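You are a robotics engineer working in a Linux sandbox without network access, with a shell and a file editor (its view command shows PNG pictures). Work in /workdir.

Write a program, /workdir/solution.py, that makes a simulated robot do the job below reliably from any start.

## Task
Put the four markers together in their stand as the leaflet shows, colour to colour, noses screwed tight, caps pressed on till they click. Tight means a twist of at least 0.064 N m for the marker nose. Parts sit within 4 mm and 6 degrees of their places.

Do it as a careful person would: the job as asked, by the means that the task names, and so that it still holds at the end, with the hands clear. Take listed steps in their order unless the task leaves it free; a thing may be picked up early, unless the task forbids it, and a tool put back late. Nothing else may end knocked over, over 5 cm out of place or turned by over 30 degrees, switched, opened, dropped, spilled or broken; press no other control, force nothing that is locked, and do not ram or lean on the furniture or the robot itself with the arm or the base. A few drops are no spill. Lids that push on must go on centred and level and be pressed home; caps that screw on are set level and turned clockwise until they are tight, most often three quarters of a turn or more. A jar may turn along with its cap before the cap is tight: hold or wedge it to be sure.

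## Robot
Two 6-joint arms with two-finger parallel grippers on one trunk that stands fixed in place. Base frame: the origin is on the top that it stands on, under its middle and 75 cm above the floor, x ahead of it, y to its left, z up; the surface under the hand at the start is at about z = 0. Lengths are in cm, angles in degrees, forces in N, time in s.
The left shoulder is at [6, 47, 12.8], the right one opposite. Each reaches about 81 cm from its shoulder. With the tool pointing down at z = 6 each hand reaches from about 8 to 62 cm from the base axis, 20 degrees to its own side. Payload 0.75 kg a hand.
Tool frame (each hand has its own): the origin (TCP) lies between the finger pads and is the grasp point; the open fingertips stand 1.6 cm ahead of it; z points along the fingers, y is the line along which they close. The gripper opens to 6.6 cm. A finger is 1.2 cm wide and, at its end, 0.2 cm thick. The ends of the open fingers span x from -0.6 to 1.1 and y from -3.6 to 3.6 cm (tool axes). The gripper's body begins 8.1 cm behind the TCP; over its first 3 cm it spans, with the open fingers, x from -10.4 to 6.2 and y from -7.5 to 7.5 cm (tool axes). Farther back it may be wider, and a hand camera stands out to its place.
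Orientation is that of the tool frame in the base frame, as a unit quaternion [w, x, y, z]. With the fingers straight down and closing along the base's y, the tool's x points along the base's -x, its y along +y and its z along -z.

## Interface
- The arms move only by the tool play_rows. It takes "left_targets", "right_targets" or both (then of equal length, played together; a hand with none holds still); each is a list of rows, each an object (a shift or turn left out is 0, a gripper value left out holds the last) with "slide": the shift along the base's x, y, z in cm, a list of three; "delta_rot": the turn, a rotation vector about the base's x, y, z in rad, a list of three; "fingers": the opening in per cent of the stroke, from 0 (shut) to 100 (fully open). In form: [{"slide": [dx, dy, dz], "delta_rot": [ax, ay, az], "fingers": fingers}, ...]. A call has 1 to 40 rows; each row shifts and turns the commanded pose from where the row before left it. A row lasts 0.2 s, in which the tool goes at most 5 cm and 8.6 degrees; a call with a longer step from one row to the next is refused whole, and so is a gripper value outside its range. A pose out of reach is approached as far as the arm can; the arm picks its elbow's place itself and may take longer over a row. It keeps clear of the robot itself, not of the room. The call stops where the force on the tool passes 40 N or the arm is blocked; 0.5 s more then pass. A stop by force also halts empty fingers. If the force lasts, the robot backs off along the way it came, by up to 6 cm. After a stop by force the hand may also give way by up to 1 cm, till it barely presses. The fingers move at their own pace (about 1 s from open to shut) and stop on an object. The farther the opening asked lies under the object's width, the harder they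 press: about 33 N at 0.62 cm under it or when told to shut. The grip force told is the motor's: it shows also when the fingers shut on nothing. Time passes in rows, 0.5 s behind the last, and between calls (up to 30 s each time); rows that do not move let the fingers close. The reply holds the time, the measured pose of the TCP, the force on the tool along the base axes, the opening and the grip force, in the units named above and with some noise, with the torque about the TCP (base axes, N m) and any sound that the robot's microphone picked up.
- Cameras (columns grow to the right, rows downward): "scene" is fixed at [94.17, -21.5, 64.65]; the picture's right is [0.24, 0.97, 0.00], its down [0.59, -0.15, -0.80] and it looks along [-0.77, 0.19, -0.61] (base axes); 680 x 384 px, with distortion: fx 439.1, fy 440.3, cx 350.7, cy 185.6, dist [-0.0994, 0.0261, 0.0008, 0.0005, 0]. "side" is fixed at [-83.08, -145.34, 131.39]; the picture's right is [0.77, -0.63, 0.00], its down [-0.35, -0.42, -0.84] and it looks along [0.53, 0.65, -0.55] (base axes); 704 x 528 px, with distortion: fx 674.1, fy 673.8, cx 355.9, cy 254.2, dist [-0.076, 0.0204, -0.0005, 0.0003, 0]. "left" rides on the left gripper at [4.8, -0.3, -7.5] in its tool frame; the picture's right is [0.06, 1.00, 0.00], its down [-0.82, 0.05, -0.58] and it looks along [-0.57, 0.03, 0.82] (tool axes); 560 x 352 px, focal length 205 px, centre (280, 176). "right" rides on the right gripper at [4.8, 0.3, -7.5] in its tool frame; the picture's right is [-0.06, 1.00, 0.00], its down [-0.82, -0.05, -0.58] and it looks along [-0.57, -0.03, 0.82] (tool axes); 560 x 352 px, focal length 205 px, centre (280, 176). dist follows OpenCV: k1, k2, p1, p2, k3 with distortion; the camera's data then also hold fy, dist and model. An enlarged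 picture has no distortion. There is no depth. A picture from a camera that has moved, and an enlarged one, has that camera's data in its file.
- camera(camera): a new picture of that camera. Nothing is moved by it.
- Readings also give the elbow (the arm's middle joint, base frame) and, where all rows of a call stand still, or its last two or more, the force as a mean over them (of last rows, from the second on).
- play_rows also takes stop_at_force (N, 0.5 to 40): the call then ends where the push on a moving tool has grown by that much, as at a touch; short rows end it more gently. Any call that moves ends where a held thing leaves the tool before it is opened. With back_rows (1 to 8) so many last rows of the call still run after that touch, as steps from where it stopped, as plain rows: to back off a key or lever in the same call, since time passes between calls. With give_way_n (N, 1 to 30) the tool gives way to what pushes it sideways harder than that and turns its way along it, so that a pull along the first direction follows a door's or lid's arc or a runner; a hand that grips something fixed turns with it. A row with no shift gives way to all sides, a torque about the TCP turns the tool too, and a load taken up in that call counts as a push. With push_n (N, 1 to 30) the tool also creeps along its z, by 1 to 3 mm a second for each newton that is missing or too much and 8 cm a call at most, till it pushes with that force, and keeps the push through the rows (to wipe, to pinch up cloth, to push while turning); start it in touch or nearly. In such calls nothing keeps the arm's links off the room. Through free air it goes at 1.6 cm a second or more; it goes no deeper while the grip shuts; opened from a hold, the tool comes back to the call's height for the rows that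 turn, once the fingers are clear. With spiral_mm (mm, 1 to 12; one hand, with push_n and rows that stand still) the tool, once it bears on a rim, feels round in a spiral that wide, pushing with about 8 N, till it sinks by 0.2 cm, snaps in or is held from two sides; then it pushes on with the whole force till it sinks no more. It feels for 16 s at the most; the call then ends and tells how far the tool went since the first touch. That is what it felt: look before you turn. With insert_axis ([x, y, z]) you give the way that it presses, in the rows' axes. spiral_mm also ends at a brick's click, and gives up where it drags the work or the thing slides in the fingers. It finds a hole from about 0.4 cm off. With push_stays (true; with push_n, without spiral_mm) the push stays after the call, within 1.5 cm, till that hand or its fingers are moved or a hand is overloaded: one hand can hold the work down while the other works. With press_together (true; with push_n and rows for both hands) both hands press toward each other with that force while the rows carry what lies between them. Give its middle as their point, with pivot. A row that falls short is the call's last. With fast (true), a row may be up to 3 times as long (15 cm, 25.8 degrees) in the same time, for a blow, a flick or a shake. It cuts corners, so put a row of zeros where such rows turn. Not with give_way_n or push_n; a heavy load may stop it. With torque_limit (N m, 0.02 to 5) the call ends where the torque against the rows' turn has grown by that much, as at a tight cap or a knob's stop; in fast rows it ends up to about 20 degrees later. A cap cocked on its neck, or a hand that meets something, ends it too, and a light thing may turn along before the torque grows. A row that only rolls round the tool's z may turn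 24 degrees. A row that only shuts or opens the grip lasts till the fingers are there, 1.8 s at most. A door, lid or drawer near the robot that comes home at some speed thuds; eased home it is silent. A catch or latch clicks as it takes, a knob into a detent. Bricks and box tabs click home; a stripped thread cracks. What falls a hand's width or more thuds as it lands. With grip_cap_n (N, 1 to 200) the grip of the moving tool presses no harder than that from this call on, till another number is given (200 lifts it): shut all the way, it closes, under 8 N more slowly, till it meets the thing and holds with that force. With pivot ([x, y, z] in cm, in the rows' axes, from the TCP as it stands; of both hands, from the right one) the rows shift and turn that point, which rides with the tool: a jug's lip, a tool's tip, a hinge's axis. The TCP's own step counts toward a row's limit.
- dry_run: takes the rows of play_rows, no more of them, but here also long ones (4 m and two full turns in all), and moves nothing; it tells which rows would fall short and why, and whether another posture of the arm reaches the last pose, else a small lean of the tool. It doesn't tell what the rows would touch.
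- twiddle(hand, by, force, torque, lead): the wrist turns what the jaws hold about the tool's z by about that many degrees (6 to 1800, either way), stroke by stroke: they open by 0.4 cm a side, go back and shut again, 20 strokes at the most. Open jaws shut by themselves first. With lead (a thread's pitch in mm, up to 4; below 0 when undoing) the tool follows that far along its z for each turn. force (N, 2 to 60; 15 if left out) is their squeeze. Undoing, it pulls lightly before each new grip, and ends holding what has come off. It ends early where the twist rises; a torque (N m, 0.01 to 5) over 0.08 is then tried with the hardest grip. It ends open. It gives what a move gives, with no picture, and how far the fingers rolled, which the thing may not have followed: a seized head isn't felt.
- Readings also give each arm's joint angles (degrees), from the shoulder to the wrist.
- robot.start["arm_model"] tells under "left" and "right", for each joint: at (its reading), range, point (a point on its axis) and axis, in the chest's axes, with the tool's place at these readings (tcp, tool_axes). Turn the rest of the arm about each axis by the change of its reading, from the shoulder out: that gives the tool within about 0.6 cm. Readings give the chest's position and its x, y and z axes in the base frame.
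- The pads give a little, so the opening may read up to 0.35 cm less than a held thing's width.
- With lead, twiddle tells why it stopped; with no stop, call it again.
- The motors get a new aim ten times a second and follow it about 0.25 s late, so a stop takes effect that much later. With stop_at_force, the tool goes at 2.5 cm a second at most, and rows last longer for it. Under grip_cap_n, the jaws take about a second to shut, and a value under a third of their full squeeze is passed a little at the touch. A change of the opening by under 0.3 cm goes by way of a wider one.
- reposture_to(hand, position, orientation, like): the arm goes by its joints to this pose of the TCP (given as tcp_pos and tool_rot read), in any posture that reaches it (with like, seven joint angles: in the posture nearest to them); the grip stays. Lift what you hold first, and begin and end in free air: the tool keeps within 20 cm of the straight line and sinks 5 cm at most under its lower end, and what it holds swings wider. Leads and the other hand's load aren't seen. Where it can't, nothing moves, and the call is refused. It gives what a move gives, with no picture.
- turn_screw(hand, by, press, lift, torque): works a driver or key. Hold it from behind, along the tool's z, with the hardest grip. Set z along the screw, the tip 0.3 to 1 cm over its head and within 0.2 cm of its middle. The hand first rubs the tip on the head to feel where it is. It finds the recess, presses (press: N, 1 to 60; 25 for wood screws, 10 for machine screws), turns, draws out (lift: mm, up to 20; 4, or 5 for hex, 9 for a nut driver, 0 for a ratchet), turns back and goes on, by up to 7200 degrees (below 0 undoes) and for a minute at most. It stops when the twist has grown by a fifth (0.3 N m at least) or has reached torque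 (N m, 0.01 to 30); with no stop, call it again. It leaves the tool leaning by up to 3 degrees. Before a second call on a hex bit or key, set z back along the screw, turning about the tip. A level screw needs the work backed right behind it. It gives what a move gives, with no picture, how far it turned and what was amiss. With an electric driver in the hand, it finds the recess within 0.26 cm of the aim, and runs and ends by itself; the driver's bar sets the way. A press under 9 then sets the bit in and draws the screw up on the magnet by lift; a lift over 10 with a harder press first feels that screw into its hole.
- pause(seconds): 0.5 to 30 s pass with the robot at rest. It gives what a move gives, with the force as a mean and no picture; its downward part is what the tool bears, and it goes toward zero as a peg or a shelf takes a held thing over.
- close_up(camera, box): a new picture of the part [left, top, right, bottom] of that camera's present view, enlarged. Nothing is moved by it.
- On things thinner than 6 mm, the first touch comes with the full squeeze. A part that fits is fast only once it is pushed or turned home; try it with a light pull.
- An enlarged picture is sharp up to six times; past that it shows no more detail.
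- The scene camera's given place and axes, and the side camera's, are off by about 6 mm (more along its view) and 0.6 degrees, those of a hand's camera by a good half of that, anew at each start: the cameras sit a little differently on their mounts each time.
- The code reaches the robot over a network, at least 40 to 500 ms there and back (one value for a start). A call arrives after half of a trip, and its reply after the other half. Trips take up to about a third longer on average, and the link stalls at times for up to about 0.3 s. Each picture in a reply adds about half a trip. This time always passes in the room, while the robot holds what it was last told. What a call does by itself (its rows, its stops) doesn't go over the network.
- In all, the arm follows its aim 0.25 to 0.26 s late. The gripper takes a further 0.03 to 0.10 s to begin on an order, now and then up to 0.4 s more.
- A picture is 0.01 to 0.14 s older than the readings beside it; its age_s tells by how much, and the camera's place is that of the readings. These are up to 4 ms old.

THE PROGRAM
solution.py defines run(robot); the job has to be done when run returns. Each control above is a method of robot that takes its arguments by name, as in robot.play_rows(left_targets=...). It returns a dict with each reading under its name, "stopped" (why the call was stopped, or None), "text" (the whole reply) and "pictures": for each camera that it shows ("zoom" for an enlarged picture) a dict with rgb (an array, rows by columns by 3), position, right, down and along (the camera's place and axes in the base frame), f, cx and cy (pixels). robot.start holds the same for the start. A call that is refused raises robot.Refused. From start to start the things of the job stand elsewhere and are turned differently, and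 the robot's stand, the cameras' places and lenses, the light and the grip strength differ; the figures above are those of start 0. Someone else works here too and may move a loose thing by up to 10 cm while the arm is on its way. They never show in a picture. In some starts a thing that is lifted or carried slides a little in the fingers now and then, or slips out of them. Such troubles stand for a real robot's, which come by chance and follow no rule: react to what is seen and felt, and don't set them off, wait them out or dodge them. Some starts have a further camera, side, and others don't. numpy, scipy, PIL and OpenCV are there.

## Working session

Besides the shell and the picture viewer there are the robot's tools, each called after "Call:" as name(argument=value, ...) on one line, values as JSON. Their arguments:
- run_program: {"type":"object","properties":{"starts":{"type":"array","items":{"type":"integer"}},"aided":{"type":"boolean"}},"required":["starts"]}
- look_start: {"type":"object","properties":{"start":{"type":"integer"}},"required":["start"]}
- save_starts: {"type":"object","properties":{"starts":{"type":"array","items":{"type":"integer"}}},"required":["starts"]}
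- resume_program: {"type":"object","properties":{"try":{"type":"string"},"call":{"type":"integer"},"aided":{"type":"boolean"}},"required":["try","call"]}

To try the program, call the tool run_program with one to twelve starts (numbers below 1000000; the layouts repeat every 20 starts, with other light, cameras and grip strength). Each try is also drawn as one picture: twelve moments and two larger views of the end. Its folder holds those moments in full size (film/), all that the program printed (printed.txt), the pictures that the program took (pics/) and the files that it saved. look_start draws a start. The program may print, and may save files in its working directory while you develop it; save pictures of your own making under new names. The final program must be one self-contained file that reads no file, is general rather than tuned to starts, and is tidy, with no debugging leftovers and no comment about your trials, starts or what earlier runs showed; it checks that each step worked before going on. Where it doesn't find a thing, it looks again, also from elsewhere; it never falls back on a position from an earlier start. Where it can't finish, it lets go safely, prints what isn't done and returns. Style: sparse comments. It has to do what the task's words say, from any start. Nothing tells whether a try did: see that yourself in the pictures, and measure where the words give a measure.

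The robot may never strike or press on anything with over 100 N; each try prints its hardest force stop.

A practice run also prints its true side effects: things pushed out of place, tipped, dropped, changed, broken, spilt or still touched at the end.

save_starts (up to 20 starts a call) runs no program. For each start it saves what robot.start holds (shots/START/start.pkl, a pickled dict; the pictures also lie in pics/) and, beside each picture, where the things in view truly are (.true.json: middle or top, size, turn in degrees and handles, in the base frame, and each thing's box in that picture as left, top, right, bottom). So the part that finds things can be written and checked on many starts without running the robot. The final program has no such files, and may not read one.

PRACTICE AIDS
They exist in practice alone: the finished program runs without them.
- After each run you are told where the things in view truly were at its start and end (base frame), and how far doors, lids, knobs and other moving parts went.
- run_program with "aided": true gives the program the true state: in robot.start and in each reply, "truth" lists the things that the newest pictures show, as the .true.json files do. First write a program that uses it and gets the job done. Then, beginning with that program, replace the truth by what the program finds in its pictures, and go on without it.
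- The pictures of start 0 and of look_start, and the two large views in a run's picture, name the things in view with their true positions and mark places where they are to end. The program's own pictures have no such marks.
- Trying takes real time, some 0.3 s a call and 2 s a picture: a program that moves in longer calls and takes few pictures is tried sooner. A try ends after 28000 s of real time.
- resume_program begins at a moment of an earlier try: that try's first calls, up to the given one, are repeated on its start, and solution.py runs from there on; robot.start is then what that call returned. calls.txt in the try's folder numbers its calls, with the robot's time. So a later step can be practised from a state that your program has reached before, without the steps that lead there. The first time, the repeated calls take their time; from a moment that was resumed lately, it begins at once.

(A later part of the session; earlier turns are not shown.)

```bash
cd /workdir && cat build.sh && wc -l src/*.py exp/log.py solution.py && ls tmp runs
```

```text
#!/bin/bash
# ./build.sh [extra dev file] | ./build.sh final
cd /workdir
if [ "$1" = final ]; then cat src/[a-z]_*.py | grep -v '#D$' > solution.py
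else cat src/[a-z]_*.py $1 exp/log.py > solution.py; fi
python3 -m py_compile solution.py; python3 -m pyflakes solution.py 2>/dev/null | head
   103 src/a_geom.py
   254 src/b_things.py
   300 src/c_arm.py
   101 src/d_view.py
   174 src/e_fit.py
   247 src/f_find.py
   110 src/h_room.py
   200 src/i_plan.py
   147 src/j_survey.py
   426 src/z_main.py
    45 exp/log.py
  2107 solution.py
  4214 total
runs:
002_start6
003_start6
004_start0
004_start5
004_start7
005_start0
005_start7
006_start0
007_start0
008_start0
009_start0
009_start20
010_start20
011_start0
011_start20
012_start0
012_start20
013_start0
014_start0
014_start20
016_start0
016_start20
016_start40
016_start60
017_start100
017_start101
017_start103
017_start104
017_start106
017_start108
017_start110
017_start112
017_start114
017_start117
017_start118
017_start119

tmp:
004_start0.png
004_start5.png
004_start7.png
ba.py
cal_017_100.pkl
cal_017_101.pkl
cal_017_103.pkl
cal_017_104.pkl
cal_017_106.pkl
cal_017_108.pkl
cal_017_110.pkl
cal_017_112.pkl
cal_017_114.pkl
cal_017_117.pkl
cal_017_118.pkl
cal_017_119.pkl
dev.py
em.py
fake.py
fr.py
kin.py
m.png
m0.png
m1.png
m2.png
main.py
mont.py
p1.py
p2.py
p3.py
pnp.pkl
pnp.py
pnp2.pkl
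q1.py
q1a.txt
q1b.txt
show.py
t1.py
t10.py
t11.py
t12.py
t13.py
t14.py
t2.py
t3.py
t4.py
t5.py
t6.py
t7.py
t8.py
t9.py
truths.py
world.py
world_100.pkl
world_101.pkl
world_103.pkl
world_104.pkl
world_106.pkl
world_108.pkl
world_110.pkl
world_112.pkl
world_114.pkl
world_117.pkl
world_118.pkl
world_119.pkl
```

```bash
cd /workdir && cat src/a_geom.py src/b_things.py src/c_arm.py
```

```text
"""Assembles four markers in their stand: barrels, cartridges, noses, caps."""
import copy
import itertools
import re

import cv2
import numpy as np

DEG = np.pi / 180
UP = np.array([0.0, 0.0, 1.0])
SIDES = ("left", "right")
COLOURS = ("red", "green", "blue", "black")
KINDS = ("barrel", "cartridge", "nose", "cap")


class Trouble(Exception):
    """A step did not work out."""


class Slipped(Trouble):
    def __init__(self, arm):
        super().__init__("the %s slipped out of the fingers" % arm.load)
        arm.load = None


# ---------------------------------------------------------------- geometry

def norm(v):
    return float(np.sqrt(np.vdot(v, v)))


def unit(v):
    v = np.asarray(v, float)
    return v / np.maximum(np.linalg.norm(v, axis=-1, keepdims=True), 1e-12)


def rot(v):
    return cv2.Rodrigues(np.asarray(v, float))[0]


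def rotvec(R):
    v = np.array([R[2, 1] - R[1, 2], R[0, 2] - R[2, 0], R[1, 0] - R[0, 1]]) / 2
    s, c = norm(v), (np.trace(R) - 1) / 2
    if s < 1e-6:
        return v if c > 0 else cv2.Rodrigues(R)[0].ravel()
    return v * np.arctan2(s, c) / s


def rot_y(a):
    c, s = np.cos(a), np.sin(a)
    return np.array([[c, 0, s], [0, 1, 0], [-s, 0, c]])


def rot_z(a):
    c, s = np.cos(a), np.sin(a)
    return np.array([[c, -s, 0], [s, c, 0], [0, 0, 1]])


def wrap(a):
    return (a + np.pi) % (2 * np.pi) - np.pi


def heading(v):
    return float(np.arctan2(v[1], v[0]))


def level(a):
    return np.array([np.cos(a), np.sin(a), 0.0])


def circle(n):
    a = np.arange(n) * 2 * np.pi / n
    return np.c_[np.cos(a), np.sin(a), 0 * a]


def angle(a, b):
    return float(np.arctan2(norm(np.cross(a, b)), np.dot(a, b)))


def turn_to(a, b):
    """The shortest rotation that takes direction a to direction b."""
    return rot(unit(np.cross(a, b)) * angle(a, b))


def frame_along(axis):
    """Axes whose third one is the given direction."""
    x, y, z = np.asarray(axis, float) / norm(axis)
    k = 1 / max(1 + z, 1e-9)
    return np.array([[1 - k * x * x, -k * x * y, x], [-k * x * y, 1 - k * y * y, y], [-x, -y, z]])


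def attitude(yaw, lean=0.0):
    """Tool pointing down, with its fingers swung by lean toward the heading yaw."""
    return rot_z(yaw) @ rot_y(np.pi - lean)


def orthonormal(M):
    u, _, v = np.linalg.svd(M)
    return u @ v


def camera_axes(picture):
    return orthonormal(np.array([picture["right"], picture["down"], picture["along"]], float).T)


# ---------------------------------------------------------------- things

class Box:
    def __init__(self, middle, R, half):
        self.middle, self.R, self.half = np.array(middle, float), R, np.array(half, float)

    def distance(self, P):
        d = np.abs((P - self.middle) @ self.R) - self.half
        return np.linalg.norm(np.maximum(d, 0), axis=-1) + np.minimum(d.max(-1), 0)

    def blocks(self, eye, P, grow=-0.05):
        """Whether the thing, grown by grow, lies between the eye and each point."""
        a, d = (P - self.middle) @ self.R, (eye - P) @ self.R + 1e-9
        t0, t1 = (-self.half - grow - a) / d, (self.half + grow - a) / d
        return np.maximum(np.minimum(t0, t1).max(1), 0) < np.minimum(np.maximum(t0, t1).min(1), 1)


class Balls:
    def __init__(self, balls):
        self.at, self.r = balls[:, :3], balls[:, 3]

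    def distance(self, P):
        square = (P * P).sum(-1)[..., None] - 2 * P @ self.at.T + (self.at ** 2).sum(1)
        return (np.sqrt(np.maximum(square, 0)) - self.r).min(-1)

    def blocks(self, eye, P, grow=0.15):
        to = self.at - eye
        along = unit(P - eye) @ to.T
        near = (to * to).sum(1) - along ** 2 < (self.r + grow) ** 2
        return (near & (along > 0) & (along < np.linalg.norm(P - eye, axis=1)[:, None] + 0.5 * self.r)).any(1)


class Solid:
    """A solid of revolution with its foot at o and its axis along the third column of R."""

    def __init__(self, profile, foot, axis=UP):
        self.h, self.r = np.array(profile, float).T
        self.length, self.radius = self.h[-1], self.r.max()
        self.put(foot, axis)

    def put(self, foot, axis=UP):
        self.o, self.R = np.array(foot, float), frame_along(axis)
        return self

    def moved(self, foot, axis=UP):
        return copy.copy(self).put(foot, axis)

    def raised(self, by):
        return self.moved(self.o + UP * by, self.axis)

    def out_of(self, p, R):
        """The solid in base axes, if it is given in the frame at p with axes R."""
        return self.moved(p + R @ self.o, R @ self.axis)

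    def into(self, p, R):
        return self.moved((self.o - p) @ R, self.axis @ R)

    @property
    def axis(self):
        return self.R[:, 2]

    @property
    def middle(self):
        return self.at(self.length / 2)

    def at(self, h):
        return self.o + np.multiply.outer(h, self.axis)

    def distance(self, P):
        a = (P - self.o) @ self.R
        out = np.hypot(a[..., 0], a[..., 1]) - np.interp(a[..., 2], self.h, self.r)
        past = np.abs(a[..., 2] - self.length / 2) - self.length / 2
        return np.hypot(np.maximum(out, 0), np.maximum(past, 0)) + np.minimum(np.maximum(out, past), 0)

    def blocks(self, eye, P, grow=0.06):
        a, d = (P - self.o) @ self.R, unit(eye - P) @ self.R
        flat = np.maximum((d[:, :2] ** 2).sum(1), 1e-6)
        nearest = -(a[:, :2] * d[:, :2]).sum(1) / flat
        half = np.sqrt(np.maximum((self.radius + grow) ** 2 - ((a[:, :2] + nearest[:, None] * d[:, :2]) ** 2).sum(1), 0) / flat)
        rate = np.where(np.abs(d[:, 2]) < 1e-4, 1e-4, d[:, 2])
        ends = np.sort([(-grow - a[:, 2]) / rate, (self.length + grow - a[:, 2]) / rate], 0)
        t0 = np.maximum(np.maximum(nearest - half, ends[0]), 0)
        t1 = np.minimum(np.minimum(nearest + half, ends[1]), np.linalg.norm(eye - P, axis=1))
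        hit = t1 > t0
        t = t0[hit, None] + (t1 - t0)[hit, None] * np.linspace(0.03, 0.97, 9)
        X = a[hit, None] + t[..., None] * d[hit, None]
        hit[hit] = (np.hypot(X[..., 0], X[..., 1]) < np.interp(X[..., 2], self.h, self.r) + grow).any(1)
        return hit


# For each kind: the profile as (height, radius) from the foot up, the circles that show as edges, the white stretches,
# how plain its colour is, the height of its foot over the stand's top when fitted, the heights to grip it at, and its tilt and
# the height of its foot's middle when it lies.
SHAPES = {
    "barrel": dict(profile=[(0, 1.06), (0.08, 1.135), (8.48, 1.135), (8.5, 0.98), (9.5, 0.98)],
                   circles=[(0.04, 1.1), (1.1, 1.135), (3.87, 1.135), (7.85, 1.135), (9.5, 0.96), (9.5, 0.79)],
                   white=[(1.1, 3.87), (7.85, 9.5)], plain=0.25, seat=-2.95, grips=(6.6, 7.6), lying=(90, 1.135)),
    "cartridge": dict(profile=[(0, 0.61), (0.04, 0.65), (10.3, 0.65), (10.6, 0.42)],
                      circles=[(0.02, 0.64), (9.38, 0.65), (10.6, 0.42)],
                      white=[(9.38, 10.6)], plain=0.5, seat=-2.6, grips=(8.9, 8.0), lying=(90, 0.65)),
    "nose": dict(profile=[(0, 1.28), (2.45, 1.28), (2.65, 1.1), (2.66, 0.85), (3.7, 0.85), (5.1, 0.45), (5.12, 0.3),
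                          (5.5, 0.28), (6.0, 0.12)],
                 circles=[(0, 1.28), (2.5, 1.25)], white=[], plain=0.8, seat=5.7, grips=(1.7,), lying=(108, 2.0)),
    "cap": dict(profile=[(0, 1.18), (3.85, 1.18), (4.0, 1.03)],
                circles=[(0, 1.18), (3.92, 1.12)], white=[], plain=0.8, seat=8.45, grips=(2.4,), lying=(90, 1.18)),
}


class Part(Solid):
    def __init__(self, kind, colour, foot=(0, 0, 0), axis=UP):
        self.kind, self.colour, self.shape = kind, colour, SHAPES[kind]
        super().__init__(self.shape["profile"], foot, axis)

    def __str__(self):
        return "%s %s" % (self.colour, self.kind)

    @property
    def key(self):
        return self.kind, self.colour

    @property
    def tall(self):
        return self.kind in KINDS[:2]

    @property
    def upright(self):
        return self.axis[2] > 0.9

    def reversed(self):
        return self.moved(self.at(self.length), -self.axis)

    def standing(self, xy, floor=0.0):
        return self.moved([xy[0], xy[1], floor])

    def lying(self, xy, yaw, floor=0.0):
        """The part on its side, with its middle over xy and its top toward yaw."""
        tilt, height = self.shape["lying"]
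        axis = level(yaw) * np.sin(tilt * DEG) + UP * np.cos(tilt * DEG)
        return self.moved([*(xy[:2] - axis[:2] * self.length / 2), floor + height], axis)

    def outline(self, eye, gap=0.16):
        """Edge points seen from the eye, their tangents, outward directions and the expected step in brightness outward."""
        seen = (eye - self.o) @ self.R
        far, toward = norm(seen[:2]), heading(seen)
        P, T, N = [], [], []
        for h0, r0, h1, r1 in zip(self.h, self.r, self.h[1:], self.r[1:]):
            slope = (r1 - r0) / (h1 - h0)
            c = (r0 + slope * (seen[2] - h0)) / max(far, 1e-6)
            if h1 - h0 < 0.25 or abs(c) >= 0.98:
                continue
            t = np.linspace(0, 1, int((h1 - h0) / gap) + 3)[1:-1, None]
            for a in toward + np.arccos(c) * np.array([-1, 1]):
                P.append((r0 + t * (r1 - r0)) * level(a) + (h0 + t * (h1 - h0)) * UP)
                T.append(np.tile(unit(slope * level(a) + UP), (len(t), 1)))
                N.append(np.tile(level(a), (len(t), 1)))
        for h, r in self.shape["circles"]:
            out = circle(int(2 * np.pi * r / gap))
            P.append(r * out + h * UP)
            T.append(np.cross(UP, out))
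            N.append(out)
        P, T, N = self.o + np.vstack(P) @ self.R.T, np.vstack(T) @ self.R.T, np.vstack(N) @ self.R.T
        keep = ~self.blocks(eye, P, -0.03)
        return P[keep], T[keep], N[keep], np.zeros(keep.sum())

    def skin(self, gap):
        """Patches of the coloured surface in the part's own axes: their middles, and their normals times their areas."""
        if gap in self.shape:
            return self.shape[gap]
        h, r = np.r_[0, self.h, self.length], np.r_[0, self.r, 0]
        P, A = [], []
        for h0, r0, h1, r1 in zip(h, r, h[1:], r[1:]):
            n = int(np.hypot(h1 - h0, r1 - r0) / gap + 0.7)
            for t in (np.arange(n) + 0.5) / max(n, 1):
                height, radius = h0 + t * (h1 - h0), r0 + t * (r1 - r0)
                if not any(low < height <= high for low, high in self.shape["white"]):
                    out = circle(int(2 * np.pi * radius / gap) + 3) @ rot_z(2.4 * len(P))
                    P.append(radius * out + height * UP)
                    A.append(((h1 - h0) * out - (r1 - r0) * UP) * 2 * np.pi * radius / (n * len(out)))
        return self.shape.setdefault(gap, (np.vstack(P), np.vstack(A)))

    def hull(self, grow=0.0):
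        return self.o + np.vstack([(r + grow) * circle(12) + (h + grow * np.sign(h - 1)) * UP
                                   for h, r in zip(self.h, self.r)]) @ self.R.T


def rectangle(middle, R, half, gap=0.5):
    """Points on the rim of a rectangle in the xy plane of R, and the outward directions there."""
    P, N = [], []
    for k, s in itertools.product((0, 1), (-1, 1)):
        along = np.linspace(-0.95, 0.95, int(2 * half[1 - k] / gap))[:, None] * half[1 - k] * R[:, 1 - k]
        P.append(middle + s * half[k] * R[:, k] + along)
        N.append(np.tile(s * R[:, k], (len(along), 1)))
    return np.vstack(P), np.vstack(N)


class Easel(Box):
    """The leaflet, an A3 sheet that leans back; o is the middle of its lower edge."""

    def __init__(self, xy, yaw, width=42.0):
        self.o, self.R = np.array([xy[0], xy[1], 0.7]), rot_z(yaw) @ rot_y(-62 * DEG)
        self.half = np.array([15.3, width / 2, 1.0])

    @property
    def middle(self):
        return self.o + self.R @ [14.4, 0, -1]

    def outline(self, eye):
        P, N = rectangle(self.o + 14.85 * self.R[:, 0], self.R, (14.85, 21))
        return P, np.cross(self.R[:, 2], N), N, -np.ones(len(P))


class Board(Box):
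    """A wooden plate with two rails on it (the rack) or eight pegs."""
    TOP, SIZE = 0.8, (24.0, 14.0)

    def __init__(self, xy, yaw, rails):
        super().__init__([xy[0], xy[1], 0], rot_z(yaw), [self.SIZE[0] / 2, self.SIZE[1] / 2, self.TOP])
        self.rails = rails
        self.slots = self.middle + np.array([[(x, y, self.TOP) for x in (-8.7, -2.9, 2.9, 8.7)] for y in (-3.5, 3.5)]) @ self.R.T
        if rails:
            self.fittings = [Box(row.mean(0), self.R, [11, 2, 2]) for row in self.slots]
        else:
            self.fittings = [Balls(np.c_[self.slots.reshape(-1, 3) + 0.2 * UP, np.full(8, 0.75)])]


class Stand(Box):
    TOP, PITCH, ASIDE, RING = 3.7, 6.6, 0.6, 2.17

    def __init__(self, xy, yaw):
        self.o, self.R = np.array([xy[0], xy[1], self.TOP]), rot_z(yaw)
        self.half = np.array([13.5, 4.0, self.TOP / 2])
        self.colours = []

    @property
    def middle(self):
        return self.o - UP * self.TOP / 2

    def socket(self, i):
        return self.o + self.R @ [(i - 1.5) * self.PITCH, self.ASIDE, 0]

    def rings(self, r, n):
        return np.array([self.socket(i) + r * circle(n) for i in range(4)])

    def outline(self, eye):
        rim, out = rectangle(self.o, self.R, self.half)
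        P, N = np.vstack([*self.rings(self.RING, 40), rim]), np.vstack([circle(40)] * 4 + [out])
        return P, np.cross(UP, N), N, np.r_[np.ones(160), np.zeros(len(rim))]


# The lamp post and the arms' feet.
FIXTURES = [Solid([(0, 6), (5, 6), (11, 4)], (0, 0, 0)), Solid([(0, 2.6), (80, 2.6)], (0, 0, 7), (-0.45, 0, 1))]
FIXTURES += [Solid([(0, 11.5), (2, 11.5), (2.1, 7.5), (14, 7.5)], (6, y, 0)) for y in (-47, 47)]


# ---------------------------------------------------------------- arms

class Chain:
    """Kinematics of one arm: turret, shoulder, elbow and a spherical wrist."""
    JOINTS = [0, 1, 3, 4, 5, 6]

    def __init__(self, start, side):
        model = start["arm_model"][side]
        point = np.array(model["point"])
        self.sign = model["axis"][0][2]
        self.base = point[1] + np.round(start["chest position"], 1)
        upper = point[3] - point[1]
        self.upper = norm(upper)
        self.crank = np.arctan2(upper[:2] @ level(self.sign * model["at"][0] * DEG)[:2], upper[2]) - model["at"][1] * DEG
        self.fore = round(norm(point[5] - point[3]), 1)
        self.hand = round(norm(np.array(model["tcp"]) - point[5]), 1)
        self.limits = np.array(model["range"])[self.JOINTS] * DEG

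    def links(self, q):
        """Elbow, wrist and TCP, with the axes of forearm and tool."""
        s = self.sign
        turret = rot_z(s * q[0])
        elbow = self.base + turret @ rot_y(q[1] + self.crank)[:, 2] * self.upper
        fore = turret @ rot_y(q[1] + q[2]) @ rot_z(s * q[3])
        wrist = elbow + fore[:, 2] * self.fore
        R = fore @ rot_y(q[4]) @ rot_z(s * q[5])
        return elbow, wrist, wrist + R[:, 2] * self.hand, fore, R

    def forward(self, q):
        _, _, p, _, R = self.links(q)
        return p, R

    def jacobian(self, q):
        elbow, wrist, p, fore, R = self.links(q)
        s = self.sign
        hinge = rot_z(s * q[0])[:, 1]
        axes = np.array([s * UP, hinge, hinge, s * fore[:, 2], fore[:, 1], s * R[:, 2]])
        at = np.array([self.base, self.base, elbow, wrist, wrist, wrist])
        return np.vstack([np.cross(axes, p - at).T, axes.T])

    def inverse(self, p, R):
        s = self.sign
        w = p - R[:, 2] * self.hand - self.base
        r, d = norm(w[:2]), norm(w)
        bend = (d * d - self.upper ** 2 - self.fore ** 2) / (2 * self.upper * self.fore)
        if abs(bend) >= 1:
            return None
        bend = np.arccos(bend)
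        slope = np.arctan2(r, w[2]) - np.arctan2(self.fore * np.sin(bend), self.upper + self.fore * np.cos(bend))
        q1, q2, q3 = s * heading(w), slope - self.crank, bend + self.crank
        M = (rot_z(s * q1) @ rot_y(q2 + q3)).T @ R
        a, b = heading(M[:, 2]), np.arctan2(norm(M[:2, 2]), M[2, 2])
        return np.array([q1, q2, q3, s * a, b, s * heading((rot_z(a) @ rot_y(b)).T @ M[:, 0])])

    def loads(self, q):
        """Lever of the hand's weight about each joint, in half metres."""
        elbow, wrist, _, fore, R = self.links(q)
        hand = 8 * R[:, 2]
        out = level(self.sign * q[0])
        moment = np.array([-hand[1], hand[0], 0])
        return np.array([0, (wrist + hand - self.base) @ out, (wrist + hand - elbow) @ out,
                         self.sign * moment @ fore[:, 2], moment @ fore[:, 1], 0]) / 50


# The hand as balls (x, y, z, radius) in the tool frame; a finger's y counts from its pad.
FINGER = np.array([(0.2, 0.15, 1.4, 0.3), (0.7, 0.15, 1.4, 0.3), (-0.05, 0.4, 0.6, 0.45), (0.7, 0.4, 0.6, 0.45),
                   (-0.3, 0.7, -0.5, 0.65), (0.7, 0.7, -0.5, 0.65), (-0.75, 1.2, -1.9, 0.9), (0.75, 1.2, -1.9, 0.9),
                   (-1.3, 1.6, -3.5, 1.15), (0.85, 1.6, -3.5, 1.15), (-1.9, 1.7, -5, 1.25), (1.5, 1.7, -5, 1.25),
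                   (-1.2, 1.7, -6.7, 1.4), (0.6, 1.7, -6.7, 1.4)])
HAND = np.array([(x, y, -9, 2.1) for x in (-1.5, 0.5) for y in np.linspace(-6, 6, 6)]
                + [(3.3, 0, -8.6, 1), (5, 0, -8.4, 1.4), (-9.4, -1, -11.7, 3), (-9.4, 1, -11.7, 3), (-6, 0, -12.3, 1.8),
                   (-0.8, 0, -12, 3.6), (-0.8, 0, -16, 4.3), (0, 0, -20, 5)])
PINCH = np.array([0.3, 0.0, 1.1])


class Arm:
    """One arm. Poses are true ones: readings corrected by the calibration."""

    def __init__(self, robot, side):
        self.robot, self.side = robot, side
        self.chain = Chain(robot.start, side)
        self.cal = np.zeros(18)                 # joint offsets, camera mount, sag
        self.read(robot.start)
        self.cmd = self.q.copy()                # joint command, as far as it is known
        self.way = np.zeros(6)                  # the side on which each joint's friction was last taken up
        self.stopped, self.clicked = None, False
        self.load = None                        # the held part, in the tool frame
        picture = robot.start["pictures"][side]
        R = orthonormal(np.array(robot.start["arm_model"][side]["tool_axes"]).T)
        self.eye, self.eye_axes = np.array([4.8, 0.29 * self.chain.sign, -7.48]), R.T @ camera_axes(picture)
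        self.eye_shift = np.array(picture["position"]) - robot.start[side + "_tcp_pos"] - R @ self.eye

    def read(self, reply):
        self.reply = reply  #D
        q = np.array(reply[self.side + "_joint angles"])[Chain.JOINTS] * DEG
        J = self.chain.jacobian(q)[:3]
        miss = np.array(reply[self.side + "_tcp_pos"]) - self.chain.forward(q)[0]
        self.q = q + J.T @ np.linalg.solve(J @ J.T + 400 * np.eye(3), miss)
        self.width = reply[self.side + "_width"]

    def error(self, q, cal=None):
        cal = self.cal if cal is None else cal
        return cal[:6] + cal[12:] * self.chain.loads(q)

    def pose(self, q=None, cal=None):
        q = self.q if q is None else q
        return self.chain.forward(q + self.error(q, cal))

    def camera_pose(self, q, cal=None):
        cal = self.cal if cal is None else cal
        p, R = self.pose(q, cal)
        return p + R @ (self.eye + cal[6:9]), R @ rot(cal[9:12]) @ self.eye_axes

    def held(self):
        return self.load.out_of(*self.pose())

    def balls(self, q, opening, load=None):
        elbow, wrist, p, _, R = self.chain.links(q + self.error(q))
        finger = FINGER + [0, opening / 2, 0, 0]
        balls = [finger, finger * [1, -1, 1, 1], HAND]
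        if load is not None:
            balls.append(np.c_[load.at(np.linspace(0.8, load.length - 0.8, 6)), np.full(6, load.radius)])
        balls = np.vstack(balls)
        balls[:, :3] = p + balls[:, :3] @ R.T
        t = np.linspace(0.15, 1, 7)[:, None]
        limbs = np.vstack([wrist + t * (elbow - wrist), elbow + 0.5 * t * (self.chain.base - elbow)])
        return np.vstack([balls, np.c_[limbs, np.full(14, 4.5)]])

    def body(self, q=None):
        """The arm with a margin around it, as an obstacle to the other one."""
        return Balls(self.balls(self.q if q is None else q, self.width, self.load) + [0, 0, 0, 2.5])

    def solve(self, p, R, margin=3.0):
        """Joint readings at which the tool truly has this pose, clear of limits and singularities, or None."""
        q = self.chain.inverse(np.asarray(p, float), R)
        if q is None:
            return None
        q = q - self.error(q)
        low, high = self.chain.limits.T + np.array([[1], [-1]]) * margin * DEG
        if np.any(q < low) or np.any(q > high) or q[2] < self.chain.crank + 4 * margin * DEG or q[4] < 5 * margin * DEG:
            return None
        return q

    def strain(self, q):
        """Cost of a posture: stretched out, twisted, or near a limit or a singularity."""
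        bend, twist, wrist, roll = (q[2] - self.chain.crank) / DEG, q[3] / DEG, q[4] / DEG, q[5] / DEG
        return float(np.sum(np.maximum([(40 - bend) / 15, abs(twist) / 60, (38 - wrist) / 12, (wrist - 110) / 10,
                                        (abs(roll) - 135) / 30], 0) ** 2))

    def radial(self, p):
        return heading(np.asarray(p)[:2] - self.chain.base[:2])

    def reach(self, p):
        return norm(np.asarray(p)[:2] - self.chain.base[:2])

    def band(self, q):
        """Half the width of each joint's dead band."""
        return np.array([0.14, 0.25 + 0.6 * abs(self.chain.loads(q)[1]), 0.5, 0.15, 0.2, 0.1]) * DEG

    def lead(self, q, way):
        """How far the command has to stand ahead of the joints."""
        return way * self.band(q) - np.array([0, 0.6 * self.chain.loads(q)[1], 0, 0, 0, 0]) * DEG

    def rows(self, path, pace):
        """Rows through the joint readings in path; also the command and friction state they leave."""
        rows, cmd, way, last = [], self.cmd, self.way, self.q
        for q in path:
            way = np.where(np.abs(q - last) > 0.01 * DEG, np.sign(q - last), way)
            goal = q + self.lead(q, way)
            a, b = self.chain.forward(last), self.chain.forward(q)
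            n = int(max(norm(b[0] - a[0]) / pace, np.abs(q - last).max() / (11 * DEG)) + 0.999) or 1
            while True:
                aims = [cmd] + [goal + (last - q) * (1 - k / n) for k in range(1, n + 1)]
                poses = [self.chain.forward(c) for c in aims]
                steps = [(b[0] - a[0], rotvec(b[1] @ a[1].T)) for a, b in zip(poses, poses[1:])]
                if all(norm(s) < 4.9 and norm(w) < 8.4 * DEG for s, w in steps[1:]):
                    break
                n += 1
            for s, w in steps:
                m = int(max(norm(s) / 4.9, norm(w) / (8.4 * DEG))) + 1
                rows += [{"slide": (s / m).tolist(), "delta_rot": (w / m).tolist()} for _ in range(m)]
            cmd, last = goal, q
        return rows, cmd, way

    def play(self, rows, **options):
        """Plays rows; False if they were cut short."""
        for i in range(0, len(rows), 40):
            reply = self.robot.play_rows(**{self.side + "_targets": rows[i:i + 40]}, **options)
            self.read(reply)
            self.stopped = reply["stopped"] or ("out of reach" if "out of reach" in reply["text"] else None)
            self.clicked |= bool(re.search("heard.*(snap|click)", reply["text"]))
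            if self.load is not None and self.width < self.load.radius:
                self.resync()
                raise Slipped(self)
            if self.stopped:
                self.resync()
                return False
        return True

    def resync(self):
        self.way = np.zeros(6)
        self.cmd = self.q + self.lead(self.q, self.way)

    def follow(self, path, pace=4.0, free=True, rest=0, fingers=None, **options):
        """Moves through joint readings. In free air the miss at the end corrects the command's estimate."""
        before = self.q
        rows, cmd, way = self.rows(path, pace)
        if fingers is not None:
            rows[0]["fingers"] = 100 * fingers / 6.6
        if not self.play(rows + [{} for _ in range(rest)], **options):
            return False
        self.cmd, self.way = cmd, way
        if free:
            swept = np.abs(np.diff([before] + list(path), axis=0)).sum(0) > 0.5 * DEG
            slack = self.cmd - self.q - self.lead(self.q, 0)
            band = self.band(self.q)
            self.cmd = self.q + self.lead(self.q, 0) + np.where(swept, way * band, np.clip(slack, -band, band))
        return True

    def line(self, p, R=None, start=None, step=2.0):
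        """Joint readings along a straight line to the pose, or None."""
        q = self.q if start is None else start
        p0, R0 = self.pose(q)
        w = np.zeros(3) if R is None else rotvec(R @ R0.T)
        n = int(max(norm(p - p0) / step, norm(w) / (7 * DEG))) + 1
        path = []
        for k in range(1, n + 1):
            nxt = self.solve(p0 + (p - p0) * k / n, rot(w * k / n) @ R0, margin=1.0)
            if nxt is None or np.abs(nxt - q).max() > 40 * DEG:
                return None
            q = nxt
            path.append(q)
        return path

    def slide(self, p, R=None, pace=2.0, **options):
        path = self.line(np.asarray(p, float), R, step=pace)
        if path is None:
            raise Trouble("the %s arm cannot reach that pose" % self.side)
        return self.follow(path, pace, **options)

    def settle(self, p, R, tolerance, tip=PINCH, onward=-UP, tries=3):
        """Comes to the pose with the friction taken up for a stroke along onward."""
        goal = self.solve(p, R, margin=1.0)
        if goal is None or np.abs(goal - self.q).max() > 90 * DEG:
            raise Trouble("the %s arm cannot reach that pose" % self.side)
        rate = np.linalg.lstsq(self.chain.jacobian(goal + self.error(goal)), np.r_[onward, 0, 0, 0], rcond=1e-3)[0]
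        rate = np.clip(rate, -3 * DEG, 3 * DEG)
        run_up = np.where(rate < -0.02 * DEG, -1, 1) * np.maximum(0.8 * np.abs(rate), np.array([3, 6, 6, 5, 5, 5]) * DEG / 10)
        for _ in range(tries):
            if not self.follow([goal - run_up, goal - run_up, goal - 0.4 * run_up, goal], pace=2.0, rest=1):
                raise Trouble("the %s arm was stopped: %s" % (self.side, self.stopped))
            if self.is_at(p, R, tolerance, tip, onward):
                break

    def is_at(self, p, R, tolerance, tip=PINCH, onward=-UP):
        at, axes = self.pose()
        miss = at + axes @ tip - p - R @ tip
        return norm(np.cross(miss, onward)) < tolerance and abs(miss @ onward) < 2.5 * tolerance

    def nudge(self, miss, drops, **options):
        """Fine move without turning: one row for each drop, and sideways by miss.

        The turret is left in the middle of its dead band unless it has to move."""
        before = self.q
        true = before + self.error(before)
        wrist = self.chain.links(true)[1]
        out = level(self.radial(wrist))
        side = np.cross(UP, out) * self.chain.sign
        aside = miss @ side if abs(miss @ side) > 0.035 else 0.0
        way = np.sign(aside)
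        slack = self.band(before)[0] * self.reach(wrist)
        shifts = np.outer(drops, -UP)
        shifts[0] += (aside + (0.8 * way - self.way[0]) * slack) * side + (miss @ out) * out
        as_read = self.chain.jacobian(before)[:3] @ np.linalg.pinv(self.chain.jacobian(true))[:, :3]
        shifts = np.diff(np.round(np.cumsum(shifts @ as_read.T, 0), 2), axis=0, prepend=0)
        if not self.play([{"slide": s.tolist()} for s in shifts], **options):
            return False
        moved = self.q - before
        p, R = self.chain.forward(self.cmd)
        cmd = self.chain.inverse(p + shifts.sum(0), R)
        self.cmd = self.cmd + moved if cmd is None else cmd
        way = 0.8 * way + (aside - moved[0] * self.reach(wrist)) / slack
        self.way = np.where(np.abs(moved) > 0.15 * DEG, np.sign(moved), self.way)
        self.way[0] = np.sign(moved[0]) if abs(moved[0]) > 0.04 * DEG else np.clip(way, -1, 1)
        return True

    def roll(self, by, step, **options):
        """Turns the last joint alone, by step degrees a row."""
        n = int(abs(by) / (step * DEG)) + 1
        axis = self.chain.forward(self.cmd)[1][:, 2]
        done = self.play([{"delta_rot": (axis * by / n).tolist()} for _ in range(n)], **options)
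        if done:
            self.cmd[5] += by * self.chain.sign
        return done

    def grip(self, opening):
        self.play([{"fingers": float(np.clip(100 * opening / 6.6, 0, 100))}])
        return self.width
```

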